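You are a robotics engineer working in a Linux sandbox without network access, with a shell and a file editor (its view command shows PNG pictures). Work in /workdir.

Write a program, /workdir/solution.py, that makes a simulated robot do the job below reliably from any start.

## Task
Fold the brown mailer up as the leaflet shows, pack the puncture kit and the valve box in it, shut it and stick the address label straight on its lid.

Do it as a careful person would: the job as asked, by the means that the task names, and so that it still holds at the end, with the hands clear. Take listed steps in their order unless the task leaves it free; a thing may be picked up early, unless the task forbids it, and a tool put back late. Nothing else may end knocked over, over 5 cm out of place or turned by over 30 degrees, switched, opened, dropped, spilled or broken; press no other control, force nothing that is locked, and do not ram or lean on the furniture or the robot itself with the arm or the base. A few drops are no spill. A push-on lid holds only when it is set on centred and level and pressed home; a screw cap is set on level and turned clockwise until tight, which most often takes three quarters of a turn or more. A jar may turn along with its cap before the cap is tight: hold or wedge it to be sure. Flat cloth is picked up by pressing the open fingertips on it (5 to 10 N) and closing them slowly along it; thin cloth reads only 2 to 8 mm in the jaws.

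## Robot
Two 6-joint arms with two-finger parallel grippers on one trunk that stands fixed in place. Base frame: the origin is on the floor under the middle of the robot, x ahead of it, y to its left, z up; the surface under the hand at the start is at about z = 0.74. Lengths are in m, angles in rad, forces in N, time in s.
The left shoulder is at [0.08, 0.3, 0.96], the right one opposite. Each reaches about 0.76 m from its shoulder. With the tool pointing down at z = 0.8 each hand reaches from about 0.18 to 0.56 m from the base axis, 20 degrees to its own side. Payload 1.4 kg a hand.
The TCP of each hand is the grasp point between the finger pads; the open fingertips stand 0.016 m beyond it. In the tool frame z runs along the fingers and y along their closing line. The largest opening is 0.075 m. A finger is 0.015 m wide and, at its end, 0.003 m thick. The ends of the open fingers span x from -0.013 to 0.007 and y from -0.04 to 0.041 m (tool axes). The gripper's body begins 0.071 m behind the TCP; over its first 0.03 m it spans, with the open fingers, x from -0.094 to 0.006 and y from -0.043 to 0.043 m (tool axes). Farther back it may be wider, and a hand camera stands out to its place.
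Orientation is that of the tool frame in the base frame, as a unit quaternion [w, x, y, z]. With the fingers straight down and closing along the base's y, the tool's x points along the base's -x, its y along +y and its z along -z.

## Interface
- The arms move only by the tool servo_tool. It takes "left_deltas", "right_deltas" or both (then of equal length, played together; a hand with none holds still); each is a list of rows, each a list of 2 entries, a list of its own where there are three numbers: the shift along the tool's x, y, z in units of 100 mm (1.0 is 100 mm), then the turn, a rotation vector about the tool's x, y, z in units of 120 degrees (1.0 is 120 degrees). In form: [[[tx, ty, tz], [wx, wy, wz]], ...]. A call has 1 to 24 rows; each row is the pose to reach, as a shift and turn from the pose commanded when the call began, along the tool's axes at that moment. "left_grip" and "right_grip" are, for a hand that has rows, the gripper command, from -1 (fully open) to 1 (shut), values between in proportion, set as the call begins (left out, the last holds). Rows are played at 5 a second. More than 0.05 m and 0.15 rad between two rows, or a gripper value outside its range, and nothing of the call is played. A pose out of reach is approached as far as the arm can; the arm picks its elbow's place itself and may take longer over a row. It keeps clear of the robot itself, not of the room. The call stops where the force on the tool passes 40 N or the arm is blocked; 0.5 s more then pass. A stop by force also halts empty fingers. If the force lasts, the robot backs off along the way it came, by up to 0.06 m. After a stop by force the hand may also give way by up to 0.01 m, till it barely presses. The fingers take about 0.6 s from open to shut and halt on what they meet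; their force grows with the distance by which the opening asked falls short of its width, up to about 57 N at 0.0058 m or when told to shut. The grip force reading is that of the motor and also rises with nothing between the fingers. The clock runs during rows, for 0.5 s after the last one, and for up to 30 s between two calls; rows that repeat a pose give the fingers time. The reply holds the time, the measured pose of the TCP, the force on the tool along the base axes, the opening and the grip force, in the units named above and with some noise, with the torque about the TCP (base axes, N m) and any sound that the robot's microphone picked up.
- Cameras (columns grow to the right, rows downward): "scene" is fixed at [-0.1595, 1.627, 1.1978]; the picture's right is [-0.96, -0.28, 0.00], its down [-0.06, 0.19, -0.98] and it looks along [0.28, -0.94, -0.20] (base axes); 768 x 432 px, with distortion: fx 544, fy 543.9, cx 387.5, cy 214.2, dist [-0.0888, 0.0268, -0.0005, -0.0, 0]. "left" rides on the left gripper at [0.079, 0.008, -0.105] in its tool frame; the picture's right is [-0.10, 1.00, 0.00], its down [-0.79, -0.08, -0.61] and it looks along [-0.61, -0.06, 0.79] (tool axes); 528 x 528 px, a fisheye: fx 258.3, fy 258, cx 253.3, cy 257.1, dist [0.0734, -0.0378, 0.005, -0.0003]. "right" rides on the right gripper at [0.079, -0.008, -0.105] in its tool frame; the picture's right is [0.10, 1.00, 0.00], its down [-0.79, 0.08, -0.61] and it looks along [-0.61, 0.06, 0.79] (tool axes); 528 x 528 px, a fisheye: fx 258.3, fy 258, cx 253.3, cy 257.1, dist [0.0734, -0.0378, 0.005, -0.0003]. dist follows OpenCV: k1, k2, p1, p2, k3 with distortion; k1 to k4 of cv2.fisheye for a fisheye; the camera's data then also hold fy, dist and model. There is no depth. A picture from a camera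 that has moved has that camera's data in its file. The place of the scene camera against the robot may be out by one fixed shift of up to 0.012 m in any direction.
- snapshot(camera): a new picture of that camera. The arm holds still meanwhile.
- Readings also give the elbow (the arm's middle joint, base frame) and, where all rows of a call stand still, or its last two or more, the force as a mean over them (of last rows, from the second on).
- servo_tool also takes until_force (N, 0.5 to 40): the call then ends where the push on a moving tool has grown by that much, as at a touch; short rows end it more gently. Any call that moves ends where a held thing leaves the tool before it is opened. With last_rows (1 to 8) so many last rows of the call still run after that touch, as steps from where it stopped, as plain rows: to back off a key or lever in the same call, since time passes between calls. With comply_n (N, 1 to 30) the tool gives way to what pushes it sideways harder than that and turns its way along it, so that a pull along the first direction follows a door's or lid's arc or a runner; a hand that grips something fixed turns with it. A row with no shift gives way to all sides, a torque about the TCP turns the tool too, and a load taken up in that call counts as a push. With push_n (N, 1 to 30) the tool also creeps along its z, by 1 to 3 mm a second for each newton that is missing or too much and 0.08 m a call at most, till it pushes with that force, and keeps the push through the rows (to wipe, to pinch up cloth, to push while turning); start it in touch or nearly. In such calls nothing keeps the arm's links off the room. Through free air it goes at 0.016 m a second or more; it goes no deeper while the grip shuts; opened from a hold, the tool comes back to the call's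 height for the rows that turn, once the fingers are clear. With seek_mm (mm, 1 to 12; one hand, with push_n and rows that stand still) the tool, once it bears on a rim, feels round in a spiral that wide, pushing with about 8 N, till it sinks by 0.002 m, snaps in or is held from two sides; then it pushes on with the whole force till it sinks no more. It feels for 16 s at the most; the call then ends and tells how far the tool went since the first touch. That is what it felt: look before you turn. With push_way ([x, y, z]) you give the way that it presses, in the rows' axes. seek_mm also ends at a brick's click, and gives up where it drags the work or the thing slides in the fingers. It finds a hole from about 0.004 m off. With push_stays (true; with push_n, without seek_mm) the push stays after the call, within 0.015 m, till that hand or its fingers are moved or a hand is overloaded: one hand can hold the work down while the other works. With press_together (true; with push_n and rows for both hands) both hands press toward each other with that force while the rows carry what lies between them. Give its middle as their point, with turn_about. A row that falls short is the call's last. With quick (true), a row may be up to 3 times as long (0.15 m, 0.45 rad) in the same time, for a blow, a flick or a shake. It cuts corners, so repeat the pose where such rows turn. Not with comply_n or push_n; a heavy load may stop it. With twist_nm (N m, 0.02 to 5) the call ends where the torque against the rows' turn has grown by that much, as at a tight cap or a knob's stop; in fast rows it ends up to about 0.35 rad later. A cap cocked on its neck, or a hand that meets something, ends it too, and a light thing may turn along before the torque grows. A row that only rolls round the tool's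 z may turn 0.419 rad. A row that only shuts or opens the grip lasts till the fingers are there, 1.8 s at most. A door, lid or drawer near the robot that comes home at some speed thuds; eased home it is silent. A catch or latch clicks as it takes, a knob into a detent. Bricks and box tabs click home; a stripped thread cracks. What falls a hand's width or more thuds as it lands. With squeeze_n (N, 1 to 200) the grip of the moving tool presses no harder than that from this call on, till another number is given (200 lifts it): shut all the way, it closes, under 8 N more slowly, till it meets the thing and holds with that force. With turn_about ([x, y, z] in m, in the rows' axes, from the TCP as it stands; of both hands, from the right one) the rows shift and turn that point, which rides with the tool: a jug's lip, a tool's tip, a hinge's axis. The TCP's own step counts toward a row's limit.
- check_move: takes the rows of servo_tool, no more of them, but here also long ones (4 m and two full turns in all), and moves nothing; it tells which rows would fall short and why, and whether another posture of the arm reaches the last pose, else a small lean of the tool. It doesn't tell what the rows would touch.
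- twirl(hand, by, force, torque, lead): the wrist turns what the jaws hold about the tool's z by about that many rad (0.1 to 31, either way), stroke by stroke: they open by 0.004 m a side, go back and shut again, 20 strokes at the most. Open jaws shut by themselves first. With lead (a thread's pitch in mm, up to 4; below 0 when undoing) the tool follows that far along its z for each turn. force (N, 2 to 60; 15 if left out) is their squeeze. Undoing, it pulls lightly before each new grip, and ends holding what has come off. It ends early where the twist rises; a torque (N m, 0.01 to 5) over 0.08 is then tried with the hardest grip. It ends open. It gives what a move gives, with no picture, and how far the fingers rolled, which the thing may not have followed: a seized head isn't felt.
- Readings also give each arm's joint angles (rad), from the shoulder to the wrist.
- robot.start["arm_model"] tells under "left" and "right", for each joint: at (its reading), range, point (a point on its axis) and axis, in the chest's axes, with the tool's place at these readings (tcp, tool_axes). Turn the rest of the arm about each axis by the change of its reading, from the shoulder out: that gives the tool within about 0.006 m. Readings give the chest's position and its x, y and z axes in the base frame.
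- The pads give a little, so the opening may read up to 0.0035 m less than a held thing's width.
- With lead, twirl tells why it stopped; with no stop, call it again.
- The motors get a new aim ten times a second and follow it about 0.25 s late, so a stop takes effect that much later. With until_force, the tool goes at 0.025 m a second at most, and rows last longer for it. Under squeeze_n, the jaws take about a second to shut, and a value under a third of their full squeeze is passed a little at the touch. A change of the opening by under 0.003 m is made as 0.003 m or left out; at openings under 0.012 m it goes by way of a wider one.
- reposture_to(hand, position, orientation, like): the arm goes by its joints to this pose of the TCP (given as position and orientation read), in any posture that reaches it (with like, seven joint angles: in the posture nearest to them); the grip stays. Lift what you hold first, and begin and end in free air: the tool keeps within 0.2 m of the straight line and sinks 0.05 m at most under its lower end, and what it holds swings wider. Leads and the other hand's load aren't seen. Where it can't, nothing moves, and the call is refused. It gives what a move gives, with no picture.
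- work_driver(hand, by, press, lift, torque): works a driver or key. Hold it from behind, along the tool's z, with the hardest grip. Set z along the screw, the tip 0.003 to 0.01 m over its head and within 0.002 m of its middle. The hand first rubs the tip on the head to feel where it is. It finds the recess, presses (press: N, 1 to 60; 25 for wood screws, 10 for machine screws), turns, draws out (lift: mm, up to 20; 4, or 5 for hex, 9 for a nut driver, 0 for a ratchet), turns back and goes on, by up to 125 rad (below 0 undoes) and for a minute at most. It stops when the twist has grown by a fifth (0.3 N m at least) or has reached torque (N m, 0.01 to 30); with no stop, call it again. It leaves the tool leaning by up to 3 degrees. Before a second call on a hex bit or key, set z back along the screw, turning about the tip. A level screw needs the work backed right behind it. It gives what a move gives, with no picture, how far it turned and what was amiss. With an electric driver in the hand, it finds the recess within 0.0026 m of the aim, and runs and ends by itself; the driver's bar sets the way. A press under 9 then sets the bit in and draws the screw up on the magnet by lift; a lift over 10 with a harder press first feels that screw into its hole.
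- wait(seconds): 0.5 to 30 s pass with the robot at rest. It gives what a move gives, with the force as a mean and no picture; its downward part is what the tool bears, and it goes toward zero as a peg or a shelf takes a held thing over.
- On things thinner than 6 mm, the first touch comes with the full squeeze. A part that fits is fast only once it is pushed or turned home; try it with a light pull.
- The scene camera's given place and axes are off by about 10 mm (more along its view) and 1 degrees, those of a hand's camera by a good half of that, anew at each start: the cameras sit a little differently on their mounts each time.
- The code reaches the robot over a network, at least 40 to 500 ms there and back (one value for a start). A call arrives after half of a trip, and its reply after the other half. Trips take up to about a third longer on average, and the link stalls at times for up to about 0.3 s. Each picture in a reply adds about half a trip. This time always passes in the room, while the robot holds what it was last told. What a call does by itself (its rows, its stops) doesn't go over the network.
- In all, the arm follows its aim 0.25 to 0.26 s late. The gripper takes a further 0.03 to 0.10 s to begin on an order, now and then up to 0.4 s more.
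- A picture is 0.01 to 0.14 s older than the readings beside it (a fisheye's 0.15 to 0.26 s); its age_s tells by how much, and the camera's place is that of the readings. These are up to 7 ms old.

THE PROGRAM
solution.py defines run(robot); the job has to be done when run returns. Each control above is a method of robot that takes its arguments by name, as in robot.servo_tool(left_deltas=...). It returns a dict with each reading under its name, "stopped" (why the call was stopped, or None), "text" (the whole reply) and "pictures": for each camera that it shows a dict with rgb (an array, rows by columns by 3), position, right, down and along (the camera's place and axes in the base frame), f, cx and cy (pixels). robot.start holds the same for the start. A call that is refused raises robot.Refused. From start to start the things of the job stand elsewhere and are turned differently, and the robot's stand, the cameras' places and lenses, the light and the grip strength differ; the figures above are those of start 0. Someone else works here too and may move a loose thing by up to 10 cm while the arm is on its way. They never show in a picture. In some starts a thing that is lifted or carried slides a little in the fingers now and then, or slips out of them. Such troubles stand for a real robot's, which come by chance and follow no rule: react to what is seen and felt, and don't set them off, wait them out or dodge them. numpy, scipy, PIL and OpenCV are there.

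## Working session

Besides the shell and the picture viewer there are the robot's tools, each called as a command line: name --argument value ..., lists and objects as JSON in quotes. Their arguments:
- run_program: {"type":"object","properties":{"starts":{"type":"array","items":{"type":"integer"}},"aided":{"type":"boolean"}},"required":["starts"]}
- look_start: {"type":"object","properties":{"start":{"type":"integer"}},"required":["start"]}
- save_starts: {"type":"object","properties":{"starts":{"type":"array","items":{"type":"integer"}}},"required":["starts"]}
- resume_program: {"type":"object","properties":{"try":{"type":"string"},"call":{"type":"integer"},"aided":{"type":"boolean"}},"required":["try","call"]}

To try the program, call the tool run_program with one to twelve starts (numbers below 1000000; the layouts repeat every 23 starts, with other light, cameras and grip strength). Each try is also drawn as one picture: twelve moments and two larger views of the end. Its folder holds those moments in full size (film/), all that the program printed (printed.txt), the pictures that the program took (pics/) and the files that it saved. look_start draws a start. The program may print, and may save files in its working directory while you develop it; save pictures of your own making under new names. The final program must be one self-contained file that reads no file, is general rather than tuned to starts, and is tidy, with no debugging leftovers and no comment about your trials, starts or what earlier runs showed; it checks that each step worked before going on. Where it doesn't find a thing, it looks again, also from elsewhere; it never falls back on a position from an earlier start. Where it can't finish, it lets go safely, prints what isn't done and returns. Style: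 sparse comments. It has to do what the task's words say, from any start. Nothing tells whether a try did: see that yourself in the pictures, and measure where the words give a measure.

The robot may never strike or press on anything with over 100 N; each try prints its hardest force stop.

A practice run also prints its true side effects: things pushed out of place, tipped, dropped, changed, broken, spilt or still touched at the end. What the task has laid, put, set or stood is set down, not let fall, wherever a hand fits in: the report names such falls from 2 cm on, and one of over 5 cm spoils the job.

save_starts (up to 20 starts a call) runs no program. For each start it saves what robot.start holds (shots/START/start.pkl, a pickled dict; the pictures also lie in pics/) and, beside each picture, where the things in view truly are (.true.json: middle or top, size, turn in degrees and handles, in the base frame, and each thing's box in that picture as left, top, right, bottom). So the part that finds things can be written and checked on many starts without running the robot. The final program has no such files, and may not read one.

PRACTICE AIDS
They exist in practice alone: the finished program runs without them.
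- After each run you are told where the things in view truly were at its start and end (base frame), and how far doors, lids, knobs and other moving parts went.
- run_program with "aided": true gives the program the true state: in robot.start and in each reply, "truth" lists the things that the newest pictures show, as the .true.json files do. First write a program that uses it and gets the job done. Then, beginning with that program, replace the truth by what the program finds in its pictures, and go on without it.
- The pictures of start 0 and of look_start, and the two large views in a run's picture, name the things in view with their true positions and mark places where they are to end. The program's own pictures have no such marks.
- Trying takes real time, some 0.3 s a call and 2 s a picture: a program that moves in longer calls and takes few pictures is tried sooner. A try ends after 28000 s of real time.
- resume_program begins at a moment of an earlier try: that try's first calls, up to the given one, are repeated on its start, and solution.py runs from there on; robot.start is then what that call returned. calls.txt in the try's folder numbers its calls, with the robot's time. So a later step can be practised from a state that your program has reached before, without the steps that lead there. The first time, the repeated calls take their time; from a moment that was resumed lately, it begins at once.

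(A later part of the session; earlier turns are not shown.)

```bash
cd /workdir/dev; cat p2_eyes.py p3_room.py
```

```text
# ---------------------------------------------------------------- cameras

class View:
    """A hand camera's picture, with its fisheye model and pose."""

    def __init__(self, picture):
        self.p = np.array(picture["position"], float)
        self.R = Rotation.from_matrix(np.array([picture[k] for k in ("right", "down", "along")]).T).as_matrix()
        self.f, self.c = vec(picture["f"], picture["fy"]), vec(picture["cx"], picture["cy"])
        self.k = np.array(picture["dist"], float)
        self.rgb = cv2.GaussianBlur(np.asarray(picture["rgb"], np.float32), (0, 0), 0.7)
        self.light = self.rgb.mean(2)
        self.brown = self.rgb[..., 0] - self.rgb[..., 2]

    def stretch(self, angle):
        s = angle * angle
        return 1 + s * (self.k[0] + s * (self.k[1] + s * (self.k[2] + s * self.k[3])))

    def project(self, points):
        X = (points - self.p) @ self.R
        r = np.maximum(np.hypot(X[..., 0], X[..., 1]), 1e-12)
        angle = np.minimum(np.arctan2(r, X[..., 2]), 1.7)
        return X[..., :2] * (angle * self.stretch(angle) / r)[..., None] * self.f + self.c

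    def rays(self, pixels):
        m = (pixels - self.c) / self.f
        d = np.maximum(norm(m), 1e-9)
        angle = d
        for _ in range(6):
            angle = d / self.stretch(angle)
        return np.concatenate([m * (np.sin(angle) / d)[..., None], np.cos(angle)[..., None]], -1) @ self.R.T

    def on_level(self, pixels, z):
        d = self.rays(pixels)
        return self.p + d * ((z - self.p[2]) / np.minimum(d[..., 2], -1e-3))[..., None]

    def inside(self, pixels):
        size = vec(*self.light.shape[::-1])
        return (norm((pixels - self.c) / self.f) < 1.13) & np.all((pixels > 2) & (pixels < size - 3), -1)

    def sample(self, image, pixels):
        return map_coordinates(image, [pixels[..., 1], pixels[..., 0]], order=1)


# ---------------------------------------------------------------- the mailer's shape

CARD = 3.0


def blank_panels():
    """name: (parent, point on the crease, its axis, outline), in mm on the flat blank."""
    def both(half):
        return half + [(-x, y) for x, y in half[::-1]]

    panels = {
        "base": (None, None, None, both([(83.2, -61.5), (83.2, 61.5)])),
        "front": ("base", (0, -61.5), (-1, 0), both([(12, -116.5), (80, -116.5), (80, -61.5)])),
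        "back": ("base", (0, 61.5), (1, 0), both([(80, 61.5), (80, 116.5)])),
        "lid": ("back", (0, 116.5), (1, 0), both([(72.5, 116.5), (72.5, 236.2)])),
        "tuck": ("lid", (0, 236.2), (1, 0), both([(68, 236.2), (68, 266), (62.3, 278.4), (50, 283.8)])),
    }
    ear = [(80, 64), (136.7, 64), (136.7, 100.5), (111, 112.8), (80, 114.8)]
    sides = {
        "front_ear": ("front", 80, [(x, -y) for x, y in ear[::-1]]),
        "back_ear": ("back", 80, ear),
        "outer": ("base", 83.2, [(83.2, -61.5), (138.3, -61.5), (138.3, 61.5), (83.2, 61.5)]),
        "top": ("outer", 138.3, [(138.3, -59.5), (145.1, -59.2), (145.1, 59.2), (138.3, 59.5)]),
        "inner": ("top", 145.1, [(145.1, -59.2), (198.6, -56.5), (198.6, 56.5), (145.1, 59.2)]),
        "wing": ("lid", 72, [(72, 120), (82, 124), (94, 132.3), (106.8, 149), (117.8, 170), (118, 213), (72, 229.3)]),
    }
    for s, end in ((1, "_r"), (-1, "_l")):
        for name, (parent, x, outline) in sides.items():
            panels[name + end] = (parent + end * (parent in sides), (s * x, 0), (0, -s),
                                  [(s * x, y) for x, y in outline[::s]])
    return panels


PANELS = blank_panels()
NAMES = list(PANELS)
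INDEX = {name: k for k, name in enumerate(NAMES)}
STATE = 2 + len(NAMES)
PARENT = [INDEX.get(PANELS[name][0]) for name in NAMES]
OUTLINES = [np.array(PANELS[name][3]) * MM for name in NAMES]
MOVES_WITH = np.eye(len(NAMES), dtype=bool)
for _k, _parent in enumerate(PARENT[1:], 1):
    MOVES_WITH[_k] |= MOVES_WITH[_parent]
SLOTS = [vec(x, y, 0) * MM for x in (-77.6, 77.6) for y in (-31.5, 31.5)]


def edge_samples():
    panel, points, outward = [], [], []
    for k, outline in enumerate(OUTLINES):
        for a, b in zip(outline, np.roll(outline, -1, 0)):
            notch = NAMES[k] == "front" and abs(a[0] + b[0]) < MM and abs(a[0]) < 20 * MM
            count = 0 if notch else int(norm(b - a) / (5 * MM))
            for t in (np.arange(count) + 0.5) / max(count, 1):
                panel.append(k)
                points.append([*(a + t * (b - a)), 0])
                outward.append(unit(vec(b[1] - a[1], a[0] - b[0], 0)))
    return np.array(panel), np.array(points), np.array(outward)


EDGE_PANEL, EDGE_POINT, EDGE_OUT = edge_samples()


class Shape:
    """The mailer at state (x, y, yaw, crease angles[, tilt about the back crease]): a pose for the mid-plane of each panel."""

    def __init__(self, state):
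        self.state = state
        self.R, self.t = [rz(state[2])], [vec(state[0], state[1], TABLE + CARD / 2 * MM)]
        self.pivot, self.axis = [self.t[0]], [UP]
        if len(state) > STATE:
            hinge, flat = vec(*PANELS["back"][1], 0) * MM, self.R[0]
            self.R[0] = flat @ rx(-state[STATE])
            self.t[0] = self.t[0] + (flat - self.R[0]) @ hinge
        for k, name in enumerate(NAMES[1:], 1):
            R, t = self.R[PARENT[k]], self.t[PARENT[k]]
            point, axis = vec(*PANELS[name][1], 0) * MM, vec(*PANELS[name][2], 0)
            turned = R @ rot(axis * state[2 + k])
            self.R.append(turned)
            self.t.append(t + R @ point - turned @ point)
            self.pivot.append(t + R @ point)
            self.axis.append(R @ axis)
        self.R, self.t, self.pivot, self.axis = map(np.array, (self.R, self.t, self.pivot, self.axis))

    def at(self, name, x, y, z=0.0):
        return self.t[INDEX[name]] + self.R[INDEX[name]] @ vec(x, y, z) * MM

    def first_hit(self, origin, rays):
        """Distance to, and number of, the first panel on each ray (-1 for none)."""
        best, which = np.full(len(rays), np.inf), np.full(len(rays), -1)
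        for k, outline in enumerate(OUTLINES):
            o, d = (origin - self.t[k]) @ self.R[k], rays @ self.R[k]
            reach = -o[2] / np.where(np.abs(d[:, 2]) < 1e-9, 1e-9, d[:, 2])
            hit = o[:2] + reach[:, None] * d[:, :2]
            along = np.roll(outline, -1, 0) - outline
            normal = np.c_[along[:, 1], -along[:, 0]]
            ok = (reach > 0) & (reach < best) & np.all(hit @ normal.T <= (outline * normal).sum(1) + 1e-12, 1)
            best[ok], which[ok] = reach[ok], k
        return best, which

    def edges(self, view):
        """Visible edge points: sample numbers, places, pixels, outward image normals, and the panel behind."""
        R = self.R[EDGE_PANEL]
        points = np.einsum("nij,nj->ni", R, EDGE_POINT) + self.t[EDGE_PANEL]
        out, up = np.einsum("nij,nj->ni", R, EDGE_OUT), R[:, :, 2]
        sight = unit(points - view.p)
        across = unit(np.cross(np.cross(out, up), sight))
        across *= np.where((across * out).sum(1) < 0, -1, 1)[:, None]
        reach, _ = self.first_hit(view.p, sight)
        seen = reach > norm(points - view.p) - 4 * MM
        points = points + up * np.sign((across * up).sum(1))[:, None] * CARD / 2 * MM
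        pixels = view.project(points)
        along = view.project(points + np.cross(out, up) * MM) - pixels
        normal = unit(np.c_[along[:, 1], -along[:, 0]])
        normal *= np.sign(((view.project(points + across * MM) - pixels) * normal).sum(1))[:, None]
        k = np.flatnonzero(seen & view.inside(pixels) & (norm(along) > 0.2))
        behind = self.first_hit(view.p, view.rays(pixels[k] + 2 * normal[k]))[1]
        further = self.first_hit(view.p, view.rays(pixels[k] + 7 * normal[k]))[1]
        return k, points[k], pixels[k], normal[k], np.where(behind < 0, further, behind)

    def motion(self, points, panels):
        """How points on the given panels move with the state."""
        swing = np.cross(self.axis[None], points[:, None] - self.pivot[None]) * MOVES_WITH[panels][..., None]
        return np.concatenate([np.broadcast_to(np.eye(3)[:2], (len(points), 2, 3)), swing], 1)


# ---------------------------------------------------------------- estimating

CAL = len(CAL_MEAN)
PLAY_SD = vec(1.5, 1.5, 1.5, 2.5, 2.5, 4) * 1e-3


def peak(score, steps):
    """Sub-step place and height of each row's maximum."""
    rows, k = np.arange(len(score)), np.clip(score.argmax(1), 1, score.shape[1] - 2)
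    a, b, c = score[rows, k - 1], score[rows, k], score[rows, k + 1]
    return steps[k] + (steps[1] - steps[0]) * np.clip((a - c) / np.minimum(2 * (a - 2 * b + c), -1e-6), -1, 1), b


class Eyes:
    """One Gaussian belief over the mailer's state and both arms' calibration, refined by every picture."""

    def __init__(self, body):
        self.body = body
        self.x = np.r_[np.zeros(STATE), CAL_MEAN, CAL_MEAN]
        self.P = np.diag(np.r_[np.full(STATE, 1e-4), CAL_SD, CAL_SD] ** 2)

    @property
    def shape(self):
        return Shape(self.x[:STATE])

    def cal_slice(self, arm):
        start = STATE + CAL * (arm.side < 0)
        return slice(start, start + CAL)

    def doubt(self, k, sd, value=None):
        self.P[k, :] = self.P[:, k] = 0
        self.P[k, k] = sd ** 2
        if value is not None:
            self.x[k] = value

    def expect(self, sd=8, **angles):
        for name, angle in angles.items():
            self.doubt(2 + INDEX[name], rad(sd), None if angle is None else rad(angle))

    def moved(self, shift=3 * MM, turn=2, pose=(None,) * 3):
        for k, sd in enumerate((shift, shift, rad(turn))):
            self.doubt(k, sd, pose[k])

    def angle(self, name):
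        return deg(self.x[2 + INDEX[name]])

    def view(self, arm, picture=None):
        view = View(picture or self.body.robot.snapshot(camera=arm.name)["pictures"][arm.name])
        R = view.R @ arm.mount[1].T
        view.arm, view.way, view.gap, view.load = arm, arm.way.copy(), arm.gap, arm.load
        view.q = inverse(arm.side, view.p - R @ arm.mount[0], R)
        view.p, view.R = self.camera(view, arm.cal, np.zeros(6))
        return view

    def camera(self, view, cal, play):
        arm = view.arm
        tip, R = forward(arm.side, view.q + arm.slack(view.q, view.way, cal) - FLEX * view.load + play)
        return tip + R @ (arm.mount[0] + cal[18:21]), R @ rot(cal[21:24]) @ arm.mount[1]

    def camera_motion(self, view):
        """How the camera shifts and turns with the calibration and with the joints' play."""
        points, axes = joint_axes(view.arm.side, view.q)
        joints = np.c_[np.cross(axes, view.p - points), axes].T
        R, none = view.R @ view.arm.mount[1].T, np.zeros((3, 3))
        sag = gravity_torque(view.arm.side, view.q)
        return np.hstack([joints, -joints * sag, -joints * view.way, np.vstack([R, none]), np.vstack([none, R])]), joints

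    def outline_matches(self, view, shape, reach):
        """Points of the outline against the background, and the pixels where the picture has them."""
        k, points, pixels, normal, behind = shape.edges(view)
        free = behind < 0
        k, points, pixels, normal = k[free], points[free], pixels[free], normal[free]
        steps = np.arange(-reach - 3, reach + 3.1, 0.5)
        line = pixels[:, None] + normal[:, None] * steps[None, :, None]
        brown, light = view.sample(view.brown, line), view.sample(view.light, line)
        tint = brown / (light + 8)
        card = (tint[:, :-12] > 0.3) & (light[:, :-12] > 45) & (tint[:, 12:] < 0.6 * tint[:, :-12])
        score = np.where(card & (light[:, 12:] > 0.45 * light[:, :-12]), brown[:, 4:-8] - brown[:, 8:-4], 0)
        offset, height = peak(score * np.exp(-0.5 * (steps[6:-6] / (1.5 * reach)) ** 2), steps[6:-6])
        ok = height > 8
        return EDGE_PANEL[k][ok], points[ok], normal[ok], (pixels + normal * offset[:, None])[ok]

    def fit(self, views, reaches=(12, 8, 5, 3, 3)):
        """Refine the belief so that the model's edges lie on those in the views."""
        n = len(self.x)
        prior = np.r_[self.x, np.zeros(6 * len(views))]
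        info = np.diag(np.r_[np.zeros(n), np.tile(PLAY_SD ** -2, len(views))])
        info[:n, :n] = np.linalg.inv(self.P)
        x = prior.copy()

        def place(i, view):
            view.p, view.R = self.camera(view, x[self.cal_slice(view.arm)], x[n + 6 * i:n + 6 * i + 6])

        for reach in reaches:
            shape, found = Shape(x[:STATE]), []
            for i, view in enumerate(views):
                place(i, view)
                panels, points, normal, target = self.outline_matches(view, shape, reach)
                found.append((panels, np.einsum("nji,nj->ni", shape.R[panels], points - shape.t[panels]), normal, target))
            for _ in range(3):
                shape, H, g, errors = Shape(x[:STATE]), info.copy(), info @ (x - prior), []
                for i, (view, (panels, local, normal, target)) in enumerate(zip(views, found)):
                    place(i, view)
                    points = np.einsum("nij,nj->ni", shape.R[panels], local) + shape.t[panels]
                    error = ((view.project(points) - target) * normal).sum(1)
                    slope = np.stack([((view.project(points + d) - target) * normal).sum(1) - error
                                      for d in np.eye(3) * 1e-5], 1) / 1e-5
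                    by_camera = -np.c_[slope, np.cross(points - view.p, slope)]
                    by_cal, by_play = self.camera_motion(view)
                    J = np.zeros((len(points), len(x)))
                    J[:, :STATE] = np.einsum("nkj,nj->nk", shape.motion(points, panels), slope)
                    J[:, self.cal_slice(view.arm)] = by_camera @ by_cal
                    J[:, n + 6 * i:n + 6 * i + 6] = by_camera @ by_play
                    scale = np.hypot(reach / 5, 0.4 * MM * norm(slope))
                    weight = 1 / (1 + (error / scale) ** 2) / (2 * scale) ** 2
                    H += J.T @ (J * weight[:, None])
                    g += J.T @ (weight * error)
                    errors.append(error / scale)
                x -= np.linalg.solve(H, g)
        for i, view in enumerate(views):
            place(i, view)
        self.x, self.P = x[:n], np.linalg.inv(H)[:n, :n]
        for arm in self.body.arms:
            self.body.rebase(arm, self.x[self.cal_slice(arm)].copy())
        return int((np.abs(np.concatenate(errors)) < 1.5).sum())


# ---------------------------------------------------------------- keeping clear

# Balls (x, y, z, radius) in mm from the fingertip, in the tool's axes.
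FINGER_BALLS = vec((0, 2, -4, 4), (0, 3, -15, 6), (-10, 3, -22, 6), (-2, 6, -32, 8), (-20, 5, -36, 7), (-4, 10, -50, 10),
                   (-22, 9, -52, 9), (-40, 6, -50, 8), (-6, 13, -72, 13), (-30, 13, -72, 13), (-55, 10, -70, 11),
                   (-72, 8, -72, 9), (-87, 6, -76, 7))
BODY_BALLS = vec(*[(x, y, -102, 16) for x in (-79, -56, -32, -9) for y in (-28, 0, 28)],
                 (0, 0, -141, 11), (30, 0, -139, 13), (60, 0, -137, 14), (91, 0, -135, 22),
                 (-44, 0, -135, 29), (-44, 0, -160, 29), (-44, 0, -185, 29))
RADII = np.r_[FINGER_BALLS[:, 3], FINGER_BALLS[:, 3], BODY_BALLS[:, 3], 33, 33, 34, [36] * 7] * MM
FINGERS = 2 * len(FINGER_BALLS)
LINK = np.arange(len(RADII)) >= FINGERS + len(BODY_BALLS) - 4
# The robot keeps its own links farther apart than it does its hands.
KEEP_OFF = 0.014 * LINK
WIDE = 0.075


def hand_balls(tip, R, gap):
    finger = FINGER_BALLS[:, :3] * MM
    local = np.vstack([finger, finger * vec(1, -1, 1), BODY_BALLS[:, :3] * MM])
    local = local + np.multiply.outer(gap, np.outer(np.repeat([0.5, -0.5, 0], [len(finger)] * 2 + [len(BODY_BALLS)]), (0, 1, 0)))
    return tip[..., None, :] + local @ np.swapaxes(R, -1, -2)


def balls(side, q, gap):
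    """Centres of the balls that cover a hand and its forearm."""
    points, axes, R = chain(side, q)
    elbow, knuckle, wrist = (points[..., k, None, :] for k in (2, 3, 4))
    return np.concatenate([hand_balls(points[..., 5, :] + R @ HAND, R, gap),
                           wrist - side * axes[..., 4, None, :] * vec([0.045], [0.062]), (wrist + knuckle) / 2,
                           knuckle + (elbow - knuckle) * np.linspace(0, 1, 7)[:, None]], -2)


class Block:
    """An upright box."""

    def __init__(self, x, y, yaw, size, floor=TABLE):
        self.centre, self.yaw, self.half = vec(x, y, floor + size[2] / 2), yaw, vec(*size) / 2

    def distance(self, points):
        return norm(np.maximum(np.abs((points - self.centre) @ rz(self.yaw)) - self.half, 0))

    def outline(self):
        steps = np.linspace(-1, 1, 7)
        edge = np.array([(x, y, 0) for x in steps for y in steps if max(abs(x), abs(y)) == 1])
        return self.centre + (edge * self.half) @ rz(-self.yaw)


SHELF = Block(0, 0, 0, (0.3, 0.84, 0.063), 0.83)


def beyond_outline(k, points):
    along = unit(np.roll(OUTLINES[k], -1, 0) - OUTLINES[k])
    normal = np.c_[along[:, 1], -along[:, 0]]
    return (points @ normal.T - (OUTLINES[k] * normal).sum(1)).max(-1)


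def card_distance(shape, points, without=()):
    best = np.full(points.shape[:-1], np.inf)
    for k, name in enumerate(NAMES):
        if name not in without:
            local = (points - shape.t[k]) @ shape.R[k]
            best = np.minimum(best, np.hypot(np.maximum(beyond_outline(k, local[..., :2]), 0), local[..., 2]))
    return best - CARD / 2 * MM


def apart(a, b):
    """Least room between two arms' balls; b may hold several poses."""
    pad = RADII + KEEP_OFF
    b = b.reshape(-1, 3)
    squares = (a * a).sum(-1)[..., None] + (b * b).sum(-1) - 2 * a @ b.T
    return (np.sqrt(np.maximum(squares, 0)) - pad[:, None] - np.resize(pad, len(b))).min((-1, -2))


class Room:
    """What the arms must stay clear of, and ways round it."""

    def __init__(self, body, eyes):
        self.body, self.eyes = body, eyes
        self.blocks = {}
        self.table = vec((0.2, -0.45), (0.75, 0.5))

    def on_table(self, points):
        """How far the points are inside the part of the table that is known to be clear."""
        return np.minimum(points[..., :2] - self.table[0], self.table[1] - points[..., :2]).min(-1)

    def other(self, arm):
        return self.body.arms[arm.side > 0]

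    def standing(self, arm):
        return balls(arm.side, inverse(arm.side, *arm.aim), arm.gap)

    def free(self, centres, without=()):
        """Room between the balls and everything but the mailer, the other arm and, for fingers, the table."""
        room = SHELF.distance(centres) - 0.012
        room[..., FINGERS:] = np.minimum(room, centres[..., 2] - TABLE)[..., FINGERS:]
        room[..., 0] = np.minimum(room[..., 0], self.on_table(centres[..., 0, :]) + 0.02 + 10 * np.maximum(centres[..., 0, 2] - TABLE - 8 * MM, 0))
        for name, block in self.blocks.items():
            if name not in without:
                room = np.minimum(room, block.distance(centres))
        return (room - RADII).min(-1)

    def clearance(self, arm, q, gap, without=()):
        centres = balls(arm.side, q, gap)
        near = np.minimum(card_distance(self.eyes.shape, centres, without), centres[..., 2] - TABLE) - RADII
        return np.minimum.reduce([near.min(-1), self.free(centres, without), apart(centres, self.standing(self.other(arm)))])

    def home(self, arm):
        return vec(0.27, 0.34 * arm.side, 0.97), DOWN

    def route(self, arm, goal, gap, without=(), margin=0.018):
        """Joint angles along a short way to the goal that keeps clear; it may be tight only near its ends."""
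        side, poses = arm.side, [arm.aim, goal, self.home(arm)]
        for (tip, R), length in product(poses[:2], (0.03, 0.07, 0.13, 0.22)):
            back = unit((foot(side) - tip) * vec(1, 1, 0))
            for way in (UP, -R[:, 2], unit(UP + back), unit(UP - self.eyes.shape.R[0][:, 1])):
                poses.append((tip + length * way, R))
            poses.append((tip + length * UP + 0.3 * length * back, tool(deg(np.arctan2(-back[1], -back[0])), 25)))
        nodes = np.array([inverse(side, *pose) for pose in poses])
        nodes = np.vstack([nodes[:2], nodes[2:][leeway(nodes[2:]) > 0.03]])
        ends = balls(side, nodes[:2], gap)
        tight = self.clearance(arm, nodes[:2], gap, without) - 1.5 * MM
        marks = balls(side, nodes, gap)[:, [0, FINGERS - 1, FINGERS + 15, -10]]
        lengths = norm(marks[:, None] - marks[None]).max(-1) + 0.02 * norm(nodes[:, None] - nodes[None])

        def steps(i, j):
            return nodes[i] + np.linspace(0, 1, int(lengths[i, j] / 0.008) + 2)[1:, None] * (nodes[j] - nodes[i])

        def lack(i, j):
            q = steps(i, j)
            gone = norm(balls(side, q, gap)[:, None, :FINGERS] - ends[None, :, :FINGERS]).max(-1)
            needed = np.minimum(margin, (tight + 0.12 * gone).min(1))
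            return max(0, (needed - self.clearance(arm, q, gap, without)).max())

        queue, reached = [(0, 0, False, [0])], set()
        while True:
            _, cost, checked, way = heappop(queue)
            if way[-1] in reached:
                continue
            if not checked and len(way) > 1:
                cost += 100 * lack(*way[-2:])
                heappush(queue, (cost + lengths[way[-1], 1], cost, True, way))
                continue
            if way[-1] == 1:
                log("   route", way, "cost %.2f" % cost, "tight", tight * 1e3)  # DEV
                return np.vstack([steps(i, j) for i, j in zip(way, way[1:])])
            reached.add(way[-1])
            for j in set(range(len(nodes))) - reached:
                onward = cost + lengths[way[-1], j] + 0.02
                heappush(queue, (onward + lengths[j, 1], onward, False, way + [j]))

    def go(self, arm, tip, R, gap=None, without=(), speed=0.14):
        """Take the hand to a pose through free air, opening it to gap on the way."""
        gap = arm.gap if gap is None else gap
        way = self.route(arm, (tip, R), gap, without)
        self.body.play({arm: list(zip(*forward(arm.side, way)))}, speed, {arm: 1 - 2 * gap / WIDE})
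```

```bash
cd /workdir/dev; cat p4_plan.py
```

```text
# ---------------------------------------------------------------- choosing how to do a step

# A fingertip pose in the mailer's frame, with the jaws' gap and the force to exert.
Key = namedtuple("Key", "tip R gap push")
Plan = namedtuple("Plan", "score arm way seat")
TILTS = np.array([tool(*a) for a in product(range(0, 360, 30), (-20, 0, 20, 40), (-45, -30, -15, 0, 15, 30, 45))])
ENOUGH = 0.02


def stacked(keys):
    return Key(*map(np.array, zip(*keys)))


def pick(keys, index):
    return Key(*(a[index] for a in keys))


def placed(key, pose):
    """The key's fingertip pose in the room, for a mailer at pose (x, y, yaw)."""
    turn = rz(pose[..., 2])
    return apply(turn, key.tip) + pose[..., :3] * vec(1, 1, 0) + TABLE * UP, turn @ key.R


def stylus(point, R, push=(0, 0, 0)):
    """The shut fingers with their lowest corner at point (mm)."""
    corner = vec(-6 * np.tanh(20 * R[2, 0]), 0, 0)
    return Key((vec(*point) - R @ corner) * MM, R, 0.0, wrench(push))


def bent(state, **angles):
    state = state.copy()
    for name, angle in angles.items():
        state[2 + INDEX[name]] = rad(angle)
    return state


def local_shape(state):
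    return Shape(np.r_[0, 0, 0, state[3:]])


def from_card(centres, states, without=(), skip=0):
    """Room between balls in the mailer's frame and the card in any of the states; skip leaves the fingertips out."""
    keep = np.flatnonzero((np.arange(centres.shape[-2]) >= FINGERS) | (np.arange(centres.shape[-2]) % (FINGERS // 2) >= skip))
    points = centres[..., keep, :] + TABLE * UP
    near = np.min([card_distance(local_shape(state), points, without) for state in states], 0)
    return (np.minimum(near, points[..., 2] - TABLE) - RADII[keep]).min(-1)


def ease_at(room, arm, keys, pose):
    """The room that an arm has at the keys, and the balls that it fills; those of its links as they are commanded."""
    q = inverse(arm.side, *placed(keys, pose))
    told = q + joint_loads(arm.side, q, keys.push @ rz(-pose[..., 2])) * (1 / STIFFNESS + FLEX)
    centres, as_told = balls(arm.side, q, keys.gap), balls(arm.side, told, keys.gap)
    ease = np.minimum.reduce([0.1 * leeway(q), 0.1 * leeway(told) + 0.01, room.free(centres),
                              (SHELF.distance(as_told) - 0.012 - RADII).min(-1)])
    return ease, np.where(LINK[:, None], as_told, centres)


def links_from_card(centres, state, pose):
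    return (card_distance(Shape(np.r_[pose[:3], state[3:]]), centres[..., LINK, :]) - RADII[LINK]).min(-1)


class Step:
    """One piece of work: the ways to go about it, the keys of each, and where the other hand may hold the mailer."""
    seats, press = None, 0

    def offer(self, ways, keys, states, merit, choices=60):
        """Keep the ways for which the mailer itself leaves most room; each key goes with a state of the mailer."""
        best = np.argsort(-merit)[:choices]
        best = best[merit[best] > 0]
        self.ways, self.keys, self.states, self.merit = [ways[k] for k in best], pick(keys, best), states, merit[best]

    def held_at(self, points, press):
        seats = stacked([stylus((*point, CARD), R, -press * UP) for point in points for R in TILTS])
        room = from_card(hand_balls(*seats[:3]), self.states, skip=3)
        self.seats, self.seat_room = pick(seats, room > 3 * MM), 2 * room[room > 3 * MM]

    def survey(self, room, poses):
        """The working hand's room at each of many poses of the mailer."""
        best, keys = np.zeros(len(poses)), pick(self.keys, slice(24))
        for arm in room.body.arms:
            ease = 0.1 * leeway(inverse(arm.side, *placed(keys, poses[:, None, None]))).min(-1)
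            for k in range(len(keys.tip)):
                hope = np.minimum(ease[:, k], min(2 * self.merit[k], 1.5 * ENOUGH))
                i = np.flatnonzero(hope > best + MM)
                free = ease_at(room, arm, pick(keys, k), poses[i, None])[0].min(-1, initial=1)
                best[i] = np.maximum(best[i], np.minimum(hope[i], free))
        return best

    def seats_for(self, room, arm, pose):
        ease, centres = ease_at(room, arm, self.seats, pose)
        ease = np.minimum(ease, self.seat_room)
        some = np.argsort(-ease)[:250]
        links = [links_from_card(centres[some], state, pose) for state in self.states[::2]]
        return some, np.min([ease[some]] + links, 0), centres[some]

    def best(self, room, pose):
        found = []
        for arm in room.body.arms:
            ease, centres = ease_at(room, arm, self.keys, pose)
            ease = np.min([ease.min(1)] + [links_from_card(centres[:, k], state, pose) for k, state in enumerate(self.states)], 0)
            found += [(min(e, ENOUGH, m) + 0.1 * (min(e, 0.05) + m), arm, k, centres[k])
                      for k, (e, m) in enumerate(zip(ease, self.merit))]
        best, seats = Plan(-1, None, None, None), {}
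        for score, arm, k, worker in sorted(found, key=lambda f: -f[0])[:8]:
            seat = None
            if self.seats and score > best.score:
                if arm not in seats:
                    seats[arm] = self.seats_for(room, room.other(arm), pose)
                some, ease, centres = seats[arm]
                ease = np.min([ease] + [apart(centres, pose) for pose in worker], 0)
                seat = pick(self.seats, some[ease.argmax()])
                score = min(score, min(ease.max(), ENOUGH) + 0.2 * ease.max())
            if score > best.score:
                best = Plan(score, arm, k, seat)
        return best


# ---------------------------------------------------------------- where to put the mailer

GRID = np.stack(np.meshgrid(np.arange(0.26, 0.63, 0.015), np.arange(-0.24, 0.34, 0.015), rad(np.arange(-180, 180, 7.5)),
                            indexing="ij"), -1)
CORNERS = vec(*product((-0.083, 0.083), (-0.062, 0.062), [0]))


def wrap(angle):
    return (angle + np.pi) % (2 * np.pi) - np.pi


def between(a, b, count):
    step = b - a
    step[2] = wrap(step[2])
    return a + np.linspace(0, 1, count)[:, None] * step


def travel(a, b):
    return norm((b - a)[..., :2]) + 0.15 * np.abs(wrap((b - a)[..., 2]))


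class Floor:
    """The poses to which the mailer, folded as it is, can be slid without meeting anything."""

    def __init__(self, room, state):
        self.room, self.start = room, state[:3]
        shape, cell = Shape(np.r_[0, 0, 0, state[3:]]), 2 * MM
        outside = np.ones((400, 400), np.uint8)
        for R, t, outline in zip(shape.R, shape.t, OUTLINES):
            cv2.fillConvexPoly(outside, np.int32(np.round((outline @ R[:2, :2].T + t[:2]) / cell + 200)), 0)
        self.field, self.cell = cv2.distanceTransform(outside, cv2.DIST_L2, 5) * cell, cell
        self.least = min(0.014, self.clearance(self.start) - 2 * MM)
        self.poses = np.vstack([GRID.reshape(-1, 3), self.start])
        clear = self.clearance(self.poses)
        index = np.arange(len(self.poses) - 1).reshape(GRID.shape[:3])
        near = np.flatnonzero(travel(self.start, self.poses) < 0.03)
        pairs = [(index[1:], index[:-1]), (index[:, 1:], index[:, :-1]), (index, np.roll(index, 1, 2)),
                 (near, np.full_like(near, len(self.poses) - 1))]
        a, b = (np.concatenate([pair[k].ravel() for pair in pairs]) for k in (0, 1))
        tight = np.minimum(clear[a], clear[b])
        a, b, tight = (v[tight > self.least] for v in (a, b, tight))
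        cost = (travel(self.poses[a], self.poses[b]) + 1e-6) * (1 + 200 * np.maximum(0.025 - tight, 0))
        self.cost, self.before = dijkstra(coo_matrix((cost, (a, b)), (len(clear),) * 2), False, len(clear) - 1, True)
        self.cost[clear < 0.014] = np.inf

    def clearance(self, poses):
        points = np.vstack([block.outline() for block in self.room.blocks.values()] + [vec(0.1, 0, 0)])
        local = (points - poses[..., None, :]) @ rz(poses[..., 2])
        cells = np.clip(np.round(local[..., :2] / self.cell + 200).astype(int), 0, 399)
        feet = CORNERS @ rz(-poses[..., 2]) + poses[..., None, :]
        return np.minimum(self.field[cells[..., 1], cells[..., 0]].min(-1), self.room.on_table(feet).min(-1) + 0.015)

    def next_stop(self, goal, most):
        """The farthest pose on the way to the goal that one straight slide reaches."""
        way = [goal]
        while self.before[way[-1]] >= 0:
            way.append(self.before[way[-1]])
        least = min(self.clearance(self.poses[way]).min(), 0.02) - 3 * MM
        for pose in self.poses[way[:-1]]:
            if travel(self.start, pose) <= most and self.clearance(between(self.start, pose, 15)).min() > least:
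                return pose
        return self.poses[way[-2]]

    def place_for(self, options, later=()):
        """The nearest pose at which a step has room, preferably one that suits the later steps too."""
        spots = np.flatnonzero(np.isfinite(self.cost[:-1]) & (np.indices(GRID.shape[:3]).reshape(3, -1) % 2 == 0).all(0))
        poses = self.poses[spots]
        lack = 2 * ENOUGH - options.survey(self.room, poses)
        cost = self.cost[spots] + 40 * lack
        some = np.argsort(cost)[:250]
        for other in later:
            cost[some] += 10 * np.clip(ENOUGH - other.survey(self.room, poses[some]), 0, ENOUGH)
        best = -1, None
        for k in some[np.argsort(cost[some])[:25]]:
            best = max(best, (options.best(self.room, poses[k]).score, spots[k]))
            if best[0] > ENOUGH:
                break
        return best


PRESS_POINTS = {"base": [(x, y) for x in (-65, 65) for y in (-42, 42)], "front": [(-45, -92), (45, -92)],
                "back": [(-45, 90), (45, 90)], "lid": [(x, y) for x in (-52, 52) for y in (150, 212)],
                "outer_l": [(-115, -35), (-115, 35)], "outer_r": [(115, -35), (115, 35)],
                "inner_l": [(-175, 0)], "inner_r": [(175, 0)]}


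def sliders(room, state, goal):
    """A fingertip of each hand on the flat card, to slide it to the goal: their room, and their keys."""
    flat = [name for name in PRESS_POINTS if (np.abs(state[3:][MOVES_WITH[INDEX[name]][1:]]) < rad(12)).all()]
    keys = stacked([stylus((*point, CARD), R, -5 * UP) for name in flat for point in PRESS_POINTS[name] for R in TILTS[TILTS[:, 2, 2] < -0.8]])
    merit = 2 * from_card(hand_balls(*keys[:3]), [state], skip=3)
    poses, found = between(state[:3], goal, 3), []
    for arm in room.body.arms:
        ease, centres = ease_at(room, arm, Key(*(a[:, None] for a in keys)), poses)
        ease = np.minimum(ease.min(1), np.minimum(merit, 0.035)) - 0.02 * keys.R[:, 2, 2] - 0.02
        order = np.argsort(-ease)
        point = order // (TILTS[:, 2, 2] < -0.8).sum()
        some = np.concatenate([order[point == p][:3] for p in np.unique(point)])
        found.append((some, ease[some], centres[some]))
    (a, ease_a, left), (b, ease_b, right) = found
    lever = norm(keys.tip[a][:, None] - keys.tip[b])
    score = np.minimum(np.minimum.outer(ease_a, ease_b), (lever - 0.13) / 2)
    for j in range(len(b)):
        score[:, j] = np.min([score[:, j]] + [apart(left[:, k], right[j, k]) for k in range(3)], 0)
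    i, j = np.unravel_index((score - 0.02 * lever).argmax(), score.shape)
    return score[i, j], [Key(*(v[k] for v in keys)) for k in (a[i], b[j])]
```

```bash
cd /workdir/dev; cat p5_steps.py p6_job.py
```

```text
# ---------------------------------------------------------------- the steps

def polar(angle):
    return vec(np.cos(rad(angle)), np.sin(rad(angle)))


def chain_end(hinge, lengths, bends):
    """Where a row of panels ends, on its outer face, and the last one's slope; seen along the creases."""
    slopes = np.cumsum(bends)
    return vec(hinge, CARD / 2) + polar(slopes) @ lengths + CARD / 2 * polar(slopes[-1] - 90), slopes[-1]


class Side:
    """Poses for work at one side of the mailer: the jaws close along u, which runs outward; lengths in mm."""

    def __init__(self, out, flip, along, pitch):
        self.turn, self.flip, self.along, self.pitch = rz(rad(out)), flip, along, pitch

    def key(self, u, z, lean, gap=0, push=(0, 0), finger=1):
        """The end of the outer finger (or, with -1, the inner) at (u, z), the hand leaning outward."""
        R = self.turn @ tool(90 * self.flip, self.pitch, lean * self.flip)
        corner = R @ vec(6 * np.sign(self.pitch), -finger * self.flip * gap / 2, 0) * MM
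        tip = self.turn @ vec(u, self.along, z) * MM - corner
        return Key(tip, R, gap * MM, wrench(self.turn @ vec(push[0], 0, push[1]), corner))

    def behind(self, end, lean, force, depth=11, gap=0):
        """The fingers behind a panel's end: its edge bears on their side until their end bears on it."""
        edge, slope = end
        slope = max(slope, 90 - lean + (0 if gap else 9))
        point = edge - depth * polar(slope) + (0 if gap else 2.5) * polar(slope - 90)
        return self.key(*point, lean, gap, force * polar(slope + 90))

    def astride(self, outer, inner, push=(0, 0)):
        """The two fingertips at the given places."""
        span = vec(*inner) - outer
        return self.key(*inner, deg(np.arctan2(span[1], -span[0])), norm(span), push, -1)


def sides(out, alongs, pitches=(-20, -10, 0, 10, 20, 30)):
    return [Side(out, *way) for way in product((1, -1), alongs, pitches)]


def slack(key):
    return key._replace(push=SLACK)


def with_parts(name):
    return [part for part in NAMES if MOVES_WITH[INDEX[part], INDEX[name]]]


class Prise(Step):
    """One fingertip stands on the card while the other, squeezing a flat panel's edge, swings it up till the crease sets."""

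    def __init__(self, state, name, out, hinge, length, alongs, angle):
        self.name, self.hinge, self.length, self.angle = name, hinge, length, angle
        self.rest = max(0, deg(state[2 + INDEX[name]]))
        ways = sides(out, alongs, (-10, 0, 10, 20))
        keys = stacked([stacked(self.path(way)[1::3]) for way in ways])
        room = 8 * MM + 2 * from_card(hand_balls(*keys[:3]), [state], with_parts(name), skip=6).min(-1)
        self.offer(ways, keys, [state] * 4, np.minimum(room, ENOUGH) - 1e-4 * np.abs([way.pitch for way in ways]))

    def path(self, way):
        foot = vec(self.hinge + self.length * np.cos(rad(self.rest)) - 70, CARD)
        key = partial(way.key, lean=2.4, gap=75, finger=-1)
        drop = self.length * np.sin(rad(self.rest))
        keys = [key(foot[0], 13 + drop), key(*foot), key(*foot)._replace(push=wrench(-10 * UP)), key(*foot, push=(0, -28))]
        keys[-1].push[1] *= 0.75
        for angle in np.linspace(self.rest, self.angle, 7):
            span = vec(self.hinge, 0) + self.length * polar(angle) - foot
            lean = np.arcsin(drop / norm(span)) - np.arctan2(span[1], span[0])
            keys.append(way.key(*foot, deg(lean), np.sqrt(span @ span - drop ** 2), (-6, -28), -1))
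        return keys

    def do(self, job, arm, k):
        keys = self.path(self.ways[k])
        job.approach(arm, keys[0])
        job.follow(arm, keys[1:4], 0.02)
        job.follow(arm, keys[3:4], 0.02, 1, squeeze_n=16, rest=6)
        for part in (keys[4:7], keys[7:9], keys[9:]): job.follow(arm, part, 0.01, 1)
        peek()
        job.follow(arm, [keys[-1]._replace(push=keys[-1].push / 3)], 0.02, -1, squeeze_n=200)
        job.leave(arm)


def finger_skin():
    """Points on a finger, from the end of its gripping face; y runs toward its back."""
    up = np.arange(0, 57, 2.0)
    back, thick = np.interp(up, (0, 22, 36, 56), (5, 16, 27, 56)), np.interp(up, (0, 16, 32, 56), (3, 5.5, 10, 20))
    return np.vstack([np.c_[x, y, -up] for x, share in ((6 + 0 * up, 1), (3 - back / 2, 1), (-back, 0.6)) for y in (0 * up, share * thick)]) * MM


SKIN = finger_skin()


def spring_back(angle):
    return 0.6 * (angle - 12)


class Fold(Step):
    """A fingertip pushes a panel round its crease from behind. A route lists (angle, x, y, force), with places on the flat blank."""

    def __init__(self, state, name, touched, routes, seats, press, gap=0.0, dwell=6):
        self.name, self.touched, self.gap, self.dwell = name, touched, gap, dwell
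        self.angles = np.linspace(deg(state[2 + INDEX[name]]), routes[0][-1][0], 8)
        states = [self.bent(state, angle) for angle in self.angles]
        tilts = TILTS[np.abs(TILTS[:, 2, 1]) > 0.3] if gap else TILTS
        found = [self.follow(tilts, states, np.transpose([np.interp(self.angles, *np.transpose(route)[[0, k]]) for k in (1, 2, 3)]))
                 for route in routes]
        merit = np.concatenate([f[1] for f in found])
        self.offer(range(len(merit)), Key(*map(np.concatenate, zip(*[f[0] for f in found]))), states[:1] + states, merit, 120)
        self.held_at(seats, press)

    def bent(self, state, angle):
        return bent(state, **{self.name: angle})

    def touch(self, shape, R, point, normal):
        """Where the end of the pushing finger is when it bears on the card at or beside the point."""
        lower = -np.sign(R[:, 2, 1])[:, None] * R[..., 1]
        skin = SKIN[:, :1] * R[:, None, :, 0] + SKIN[:, 1:2] * lower[:, None] + SKIN[:, 2:] * R[:, None, :, 2]
        if not self.gap:
            skin = np.concatenate([skin, skin - 2 * SKIN[:, 1:2] * lower[:, None]], 1)
        end, some = np.tile(point, (len(R), 1)), np.arange(len(R))
        for share in (0.8, 0.8, 0.8, 1):
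            sunk = np.full(len(some), -6 * MM)
            for k in map(INDEX.get, self.touched):
                local = (end[some, None] + skin[some] - shape.t[k]) @ shape.R[k]
                sunk = np.maximum(sunk, np.where(beyond_outline(k, local[..., :2]) < 0, local[..., 2] + CARD / 2 * MM, -1).max(1))
            end[some] -= sunk[:, None] * normal
            lack = np.maximum(TABLE - end[some, 2] - skin[some, :, 2].min(1), 0)
            end[some] += (share * lack / R[some, 2, 2])[:, None] * R[some, :, 2]
            some = some[lack > 0]
        return end, lower

    def follow(self, R, states, marks):
        """For each tilt of the hand: keys that just touch the card, and how well they do."""
        keys, merit, gap = [], [], np.full(len(R), self.gap)
        for state, (x, y, force) in zip(states, marks):
            shape = local_shape(state)
            k = min(map(INDEX.get, self.touched), key=lambda k: beyond_outline(k, vec(x, y) * MM))
            point, normal = shape.at(NAMES[k], x, y), shape.R[k][:, 2]
            end, lower = self.touch(shape, R, point, normal)
            tip = end - self.gap / 2 * lower - TABLE * UP
            slant = np.minimum(R[..., 2] @ normal, 0)
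            push = force * (1 + slant ** 2)[:, None] * unit(normal - slant[:, None] * R[..., 2])
            keys.append(Key(tip, R, gap, np.stack([push, np.cross(self.gap / 2 * lower, push)], 1)))
            centres = hand_balls(tip, R, gap)
            body = card_distance(shape, centres[:, FINGERS:] + TABLE * UP) - RADII[FINGERS:centres.shape[1]]
            overlap = -beyond_outline(k, ((end - shape.t[k]) @ shape.R[k])[:, :2])
            merit += [8 * MM + 2 * from_card(centres, [state], self.touched, skip=3), 4 * MM + 2 * body.min(1),
                      0.1 * (slant + 0.95), 8 * MM + 3 * overlap, 0.05 + (end - point) @ normal]
            if len(keys) == 1:
                away = tip - 0.012 * (R[..., 2] + normal)
                away[:, 2] = np.maximum(away[:, 2], np.minimum(tip[:, 2] + 8 * MM, 0.025))
                keys.insert(0, Key(away, R, gap, 0 * keys[0].push))
        merit = np.min(merit, 0)
        return Key(*(np.swapaxes(a, 0, 1) for a in stacked(keys))), np.minimum(merit, ENOUGH) + 0.1 * merit

    def do(self, job, arm, k):
        outside, *keys = [pick(self.keys, (k, i)) for i in range(len(self.states))]
        job.approach(arm, outside)
        if keys[0].tip[2] < 0.02:
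            job.follow(arm, [outside._replace(tip=np.r_[outside.tip[:2], keys[0].tip[2]], push=wrench(-UP))], 0.02)
        job.follow(arm, [keys[0]._replace(push=keys[0].push / 2 - wrench(2 * UP * (keys[0].tip[2] < 0.02)))], 0.02)
        peek(); job.eyes.view(arm)
        job.bear(arm, keys[1:])
        peek()
        job.dwell(self.dwell)
        job.follow(arm, [slack(key) for key, angle in zip(keys, self.angles) if angle > spring_back(self.angles[-1]) - 20][::-1], 0.08)
        job.leave(arm, -0.04 * arm.aim[1][:, 2])


class Tilt(Fold):
    """With the back wall held down, the base is swung up: that opens the way to get behind the wall."""

    def bent(self, state, angle):
        return np.r_[bent(state, back=angle), rad(angle)]


class Roll(Step):
    """The side is swung up by its end; the jaws then open astride it, turn the inner wall down and pinch it home."""

    def __init__(self, state, end):
        self.name, sign = "inner" + end, 1 if end == "_r" else -1
        ways = sides(90 - 90 * sign, (-10, 0, 10))
        keys = stacked([stacked(self.under(way)[1:2] + self.rise(way)[2::2] + self.over(way)[4::2]) for way in ways])
        touched = [name + end for name in ("outer", "top", "inner", "front_ear", "back_ear")]
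        room = 8 * MM + 2 * from_card(hand_balls(*keys[:3]), [state], touched, skip=6).min(-1)
        states = [bent(state, **{"outer" + end: a, "top" + end: b, "inner" + end: b}) for a, b in (
            (0, 8), (30, 13), (70, 13), (92, 25), (92, 32), (92, 52), (92, 72), (90, 90))]
        self.offer(ways, keys, states, np.minimum(room, ENOUGH) - 1e-4 * np.abs([way.pitch for way in ways]))
        self.held_at(product((-20 * sign, -40 * sign, -55 * sign), (-30, 0, 30)), 16)

    def under(self, way):
        return [way.key(211, 10, 38), way.key(206, 1, 38), way.key(195, 1, 38, 0, (-1.5, -1))]

    def rise(self, way):
        return [way.behind(chain_end(83.2, (55.1, 6.8, 53.5), (a, bend, bend)), 42, force, 14)
                for a, bend, force in ((5, 8, 1), (15, 12, 2), (30, 13, 2), (50, 13, 2), (70, 13, 2), (90, 14, 3), (93, 25, 4))]

    def over(self, way):
        def inner(bend, r):
            return chain_end(83.2, (55.1, 6.8, r), (92, bend / 2, bend / 2))[0]

        opening = [way.key(*inner(50 + gap / 8, 41), 46, gap, 4 * polar(235), -1) for gap in (12, 24, 36, 47)]
        return opening + [way.astride((88, z), inner(bend, r), force * polar(180 + bend)) for z, bend, r, force in (
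            (49, 65, 40, 4), (47, 85, 40, 4), (44, 105, 40, 4), (36, 125, 38, 3), (26, 143, 38, 2), (21, 158, 38, 0))] + [
            way.key(85, 19, 0, 10)]

    def do(self, job, arm, k):
        way = self.ways[k]
        job.approach(arm, self.under(way)[0])
        job.follow(arm, self.under(way)[1:], 0.02)
        for key in self.rise(way): job.follow(arm, [key], 0.05)
        peek()
        for key in self.over(way): job.follow(arm, [key], 0.04)
        peek(); job.eyes.view(arm)
        job.follow(arm, self.over(way)[-1:], 0.04, 1, squeeze_n=25, rest=5)
        job.follow(arm, [way.key(92, 19, 0, 24)], 0.04, squeeze_n=200)
        job.leave(arm, 50 * MM * UP)


# ---------------------------------------------------------------- the job

class Job:
    def __init__(self, robot):
        self.body = Body(robot)
        self.eyes = Eyes(self.body)
        self.room = Room(self.body, self.eyes)

    @property
    def state(self):
        return self.eyes.x[:STATE].copy()

    def look(self, arm, reaches=(12, 8, 5, 3, 3)):
        view = self.eyes.view(arm)
        n = self.eyes.fit([view], reaches)
        report(self, n, [view])  # DEV
        return n

    def follow(self, arm, keys, speed, grip=None, **options):
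        turn = rz(self.state[2])
        path = [(*placed(key, self.state), key.push @ turn.T) for key in keys]
        return self.body.play({arm: path}, speed, {arm: 1 - 2 * keys[0].gap / WIDE if grip is None else grip}, **options)

    def bear(self, arm, keys, speed=0.05, most=20):
        """Follow the keys against a resistance, pushing harder or softer than they say as it turns out to need."""
        extra = 0
        for key in keys:
            force = np.clip(norm(key.push[0]) + extra, 0.01, most)
            self.follow(arm, [key._replace(push=key.push * force / norm(key.push[0]))], speed)
            extra = force + np.clip(0.8 * arm.shortfall(unit(arm.push[0])), -3, 3) - norm(key.push[0])
            log("    bear %.1f" % force)  # DEV
        return force

    def dwell(self, seconds):
        self.body.take(self.body.robot.wait(seconds=seconds))

    def approach(self, arm, key):
        """Bring the hand to a key in free air, and set it right by a look from there."""
        self.room.go(arm, *placed(key, self.state), key.gap)
        self.body.settle(arm)
        self.look(arm)
        self.follow(arm, [key], 0.03)
        self.body.settle(arm)

    def park(self, arm):
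        if norm(arm.aim[0] - self.room.home(arm)[0]) > 0.02:
            self.room.go(arm, *self.room.home(arm))
        if arm.adrift:
            self.body.resync(arm)

    def hold(self, arm, seat):
        self.approach(arm, slack(seat)._replace(tip=seat.tip + 10 * MM * UP))
        self.follow(arm, [slack(seat), seat], 0.02)
        self.eyes.moved()

    def leave(self, arm, by=20 * MM * UP):
        tip, R = arm.aim
        self.body.play({arm: [(tip, R), (tip + by, R)]}, 0.05)
        self.eyes.moved(2 * MM, 1)

    def slide(self, goal, keys):
        """Slide the mailer under a fingertip of each hand."""
        arms, start = self.body.arms, self.state[:3]
        self.park(arms[1])
        for arm, key in zip(arms, keys):
            self.approach(arm, slack(key)._replace(tip=key.tip + 10 * MM * UP))

        def both(poses, lift, press, speed):
            self.body.play({arm: [(tip + lift * UP, R, wrench(-press * UP)) for tip, R in zip(*placed(key, poses))]
                            for arm, key in zip(arms, keys)}, speed)

        both(start[None], 0, 0, 0.02)
        both(start[None], 0, 5, 0.02)
        both(between(start, goal, 12), 0, 5, 0.06)
        both(goal[None], 0, 0, 0.03)
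        both(goal[None], 0.02, 0, 0.04)
        self.eyes.moved(8 * MM, 4, goal)
        self.eyes.fit([self.eyes.view(arm) for arm in arms], (30, 20, 12, 8, 5, 3, 3))
        report(self, 0)  # DEV
        log("  slid to", self.state[:2] * 1e3, deg(self.state[2]), "goal", goal[:2] * 1e3, deg(goal[2]))  # DEV

    def make_room(self, options, later):
        """Slide the mailer, if need be, to where the step can be done."""
        goal = None
        for _ in range(14):
            plan = options.best(self.room, self.state)
            floor = Floor(self.room, self.state)
            if plan.score > 0.8 * ENOUGH:
                break
            if goal is None or not np.isfinite(floor.cost[goal]):
                hope, goal = floor.place_for(options, later)
                log("  place", plan.score, hope, floor.poses[goal, :2] * 1e3, deg(floor.poses[goal, 2]))  # DEV
            if goal is None or plan.score > hope - 3 * MM or travel(floor.start, floor.poses[goal]) < 0.008:
                break
            for most in (0.22, 0.14, 0.08, 0.04):
                stop = floor.next_stop(goal, most)
                score, keys = sliders(self.room, self.state, stop)
                if score > 0.012:
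                    break
            log("  sliders", most, score, [k.tip * 1e3 for k in keys])  # DEV
            self.slide(stop, keys)
        return plan

    def perform(self, step, later=()):
        plan = step.best(self.room, self.state)
        log("PLAN", step.name, "%.1f" % (plan.score * 1e3), plan.arm.name, describe(step, plan))  # DEV
        holder = self.room.other(plan.arm)
        if plan.seat:
            self.park(plan.arm)
            self.hold(holder, plan.seat)
        else:
            self.park(holder)
        step.do(self, plan.arm, plan.way)
        sync(self)  # DEV
        if plan.seat:
            self.park(plan.arm)
            self.leave(holder)
```

resume_program --try "runs/031_start13" --call 31 --aided true

```text
start 13: the program ran to its end; ended at 133 s after 31 calls; force stops 0; side effects: none; picture: runs/035_start13/film.png
truly, at the start (base frame, m): brown mailer middle [0.39, -0.017, 0.741], turned -42.0 degrees; puncture kit middle [0.247, 0.293, 0.748], turned 168.0 degrees; brown mailer inside top [0.393, -0.014, 0.743], turned -42.0 degrees; valve box middle [0.396, 0.38, 0.748], turned 95.0 degrees; address label middle [0.316, -0.325, 0.815], turned -114.0 degrees; brown mailer front wall middle [0.331, -0.083, 0.741], turned to 0.0 degrees (shut 90.0, open 0.0); brown mailer right front ear middle [0.412, -0.154, 0.741], turned to -0.0 degrees (shut 90.0, open 0.0); brown mailer left front ear middle [0.252, -0.012, 0.741], turned to -0.0 degrees (shut 90.0, open 0.0); brown mailer left back ear middle [0.368, 0.12, 0.741], turned to 0.0 degrees (shut 90.0, open 0.0); brown mailer left lid wing middle [0.44, 0.177, 0.741], turned to 0.0 degrees (shut 90.0, open 0.0); brown mailer left inner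 wall middle [0.261, 0.097, 0.741], turned to 0.0 degrees (shut 90.0, open 0.0); brown mailer right outer wall middle [0.473, -0.091, 0.741], turned to 0.0 degrees (shut 90.0, open 0.0); brown mailer left wall top middle [0.284, 0.077, 0.741], turned to 0.0 degrees (shut 90.0, open 0.0); brown mailer left outer wall middle [0.307, 0.057, 0.741], turned to 0.0 degrees (shut 90.0, open 0.0); brown mailer right wall top middle [0.496, -0.111, 0.741], turned to 0.0 degrees (shut 90.0, open 0.0); label feeder middle [0.34, -0.335, 0.777], turned -114.0 degrees
truly, at the end (base frame, m): brown mailer middle [0.394, -0.013, 0.773], turned -42.0 degrees; puncture kit middle [0.247, 0.293, 0.748], turned 168.0 degrees; brown mailer inside top [0.397, -0.009, 0.772], turned -42.0 degrees; valve box middle [0.396, 0.38, 0.748], turned 95.0 degrees; address label middle [0.316, -0.325, 0.815], turned -114.0 degrees; brown mailer back wall middle [0.448, 0.048, 0.742], turned to 29.5 degrees (shut 90.0, open 0.0); brown mailer left back ear middle [0.367, 0.118, 0.742], turned to 0.1 degrees (shut 90.0, open 0.0); brown mailer left lid wing middle [0.438, 0.175, 0.742], turned to 0.2 degrees (shut 90.0, open 0.0); brown mailer lid middle [0.506, 0.113, 0.742], turned to 0.5 degrees (shut 90.0, open 0.0); brown mailer left outer wall middle [0.311, 0.062, 0.773], turned to 1.3 degrees (shut 90.0, open 0.0); brown mailer left wall top middle [0.289, 0.082, 0.774], turned to -0.0 degrees (shut 90.0, open 0.0); brown mailer left inner wall middle [0.266, 0.103, 0.774], turned to -0.0 degrees (shut 90.0, open 0.0); brown mailer right back ear middle [0.527, -0.025, 0.742], turned to 0.0 degrees (shut 90.0, open 0.0); brown mailer right lid wing middle [0.576, 0.053, 0.742], turned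 to 0.0 degrees (shut 90.0, open 0.0); brown mailer tuck flap middle [0.562, 0.175, 0.742], turned to -0.0 degrees (shut 90.0, open 0.0); brown mailer front wall middle [0.344, -0.068, 0.821], turned to 10.0 degrees (shut 90.0, open 0.0)
truly, parts that move: brown mailer front wall turns from 90 (shut) to 0 (open) degrees: 0 at the start, 0 to 28.9 on the way, 10 at the end; brown mailer right front ear turns from 90 (shut) to 0 (open) degrees: -0 at the start, -0 to -0 on the way, 0 at the end; brown mailer left front ear turns from 90 (shut) to 0 (open) degrees: -0 at the start, -0 to -0 on the way, 0 at the end; brown mailer left back ear turns from 90 (shut) to 0 (open) degrees: 0 at the start, 0 to 0.1 on the way, 0.1 at the end; brown mailer left lid wing turns from 90 (shut) to 0 (open) degrees: 0 at the start, 0 to 0.2 on the way, 0.2 at the end; brown mailer left inner wall turns from 90 (shut) to 0 (open) degrees: 0 at the start, 0 to 0 on the way, -0 at the end; brown mailer right outer wall turns from 90 (shut) to 0 (open) degrees: 0 at the start, 0 to 0 on the way, 0 at the end; brown mailer left wall top turns from 90 (shut) to 0 (open) degrees: 0 at the start, 0 to 0 on the way, -0 at the end
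mark tilt 62
```

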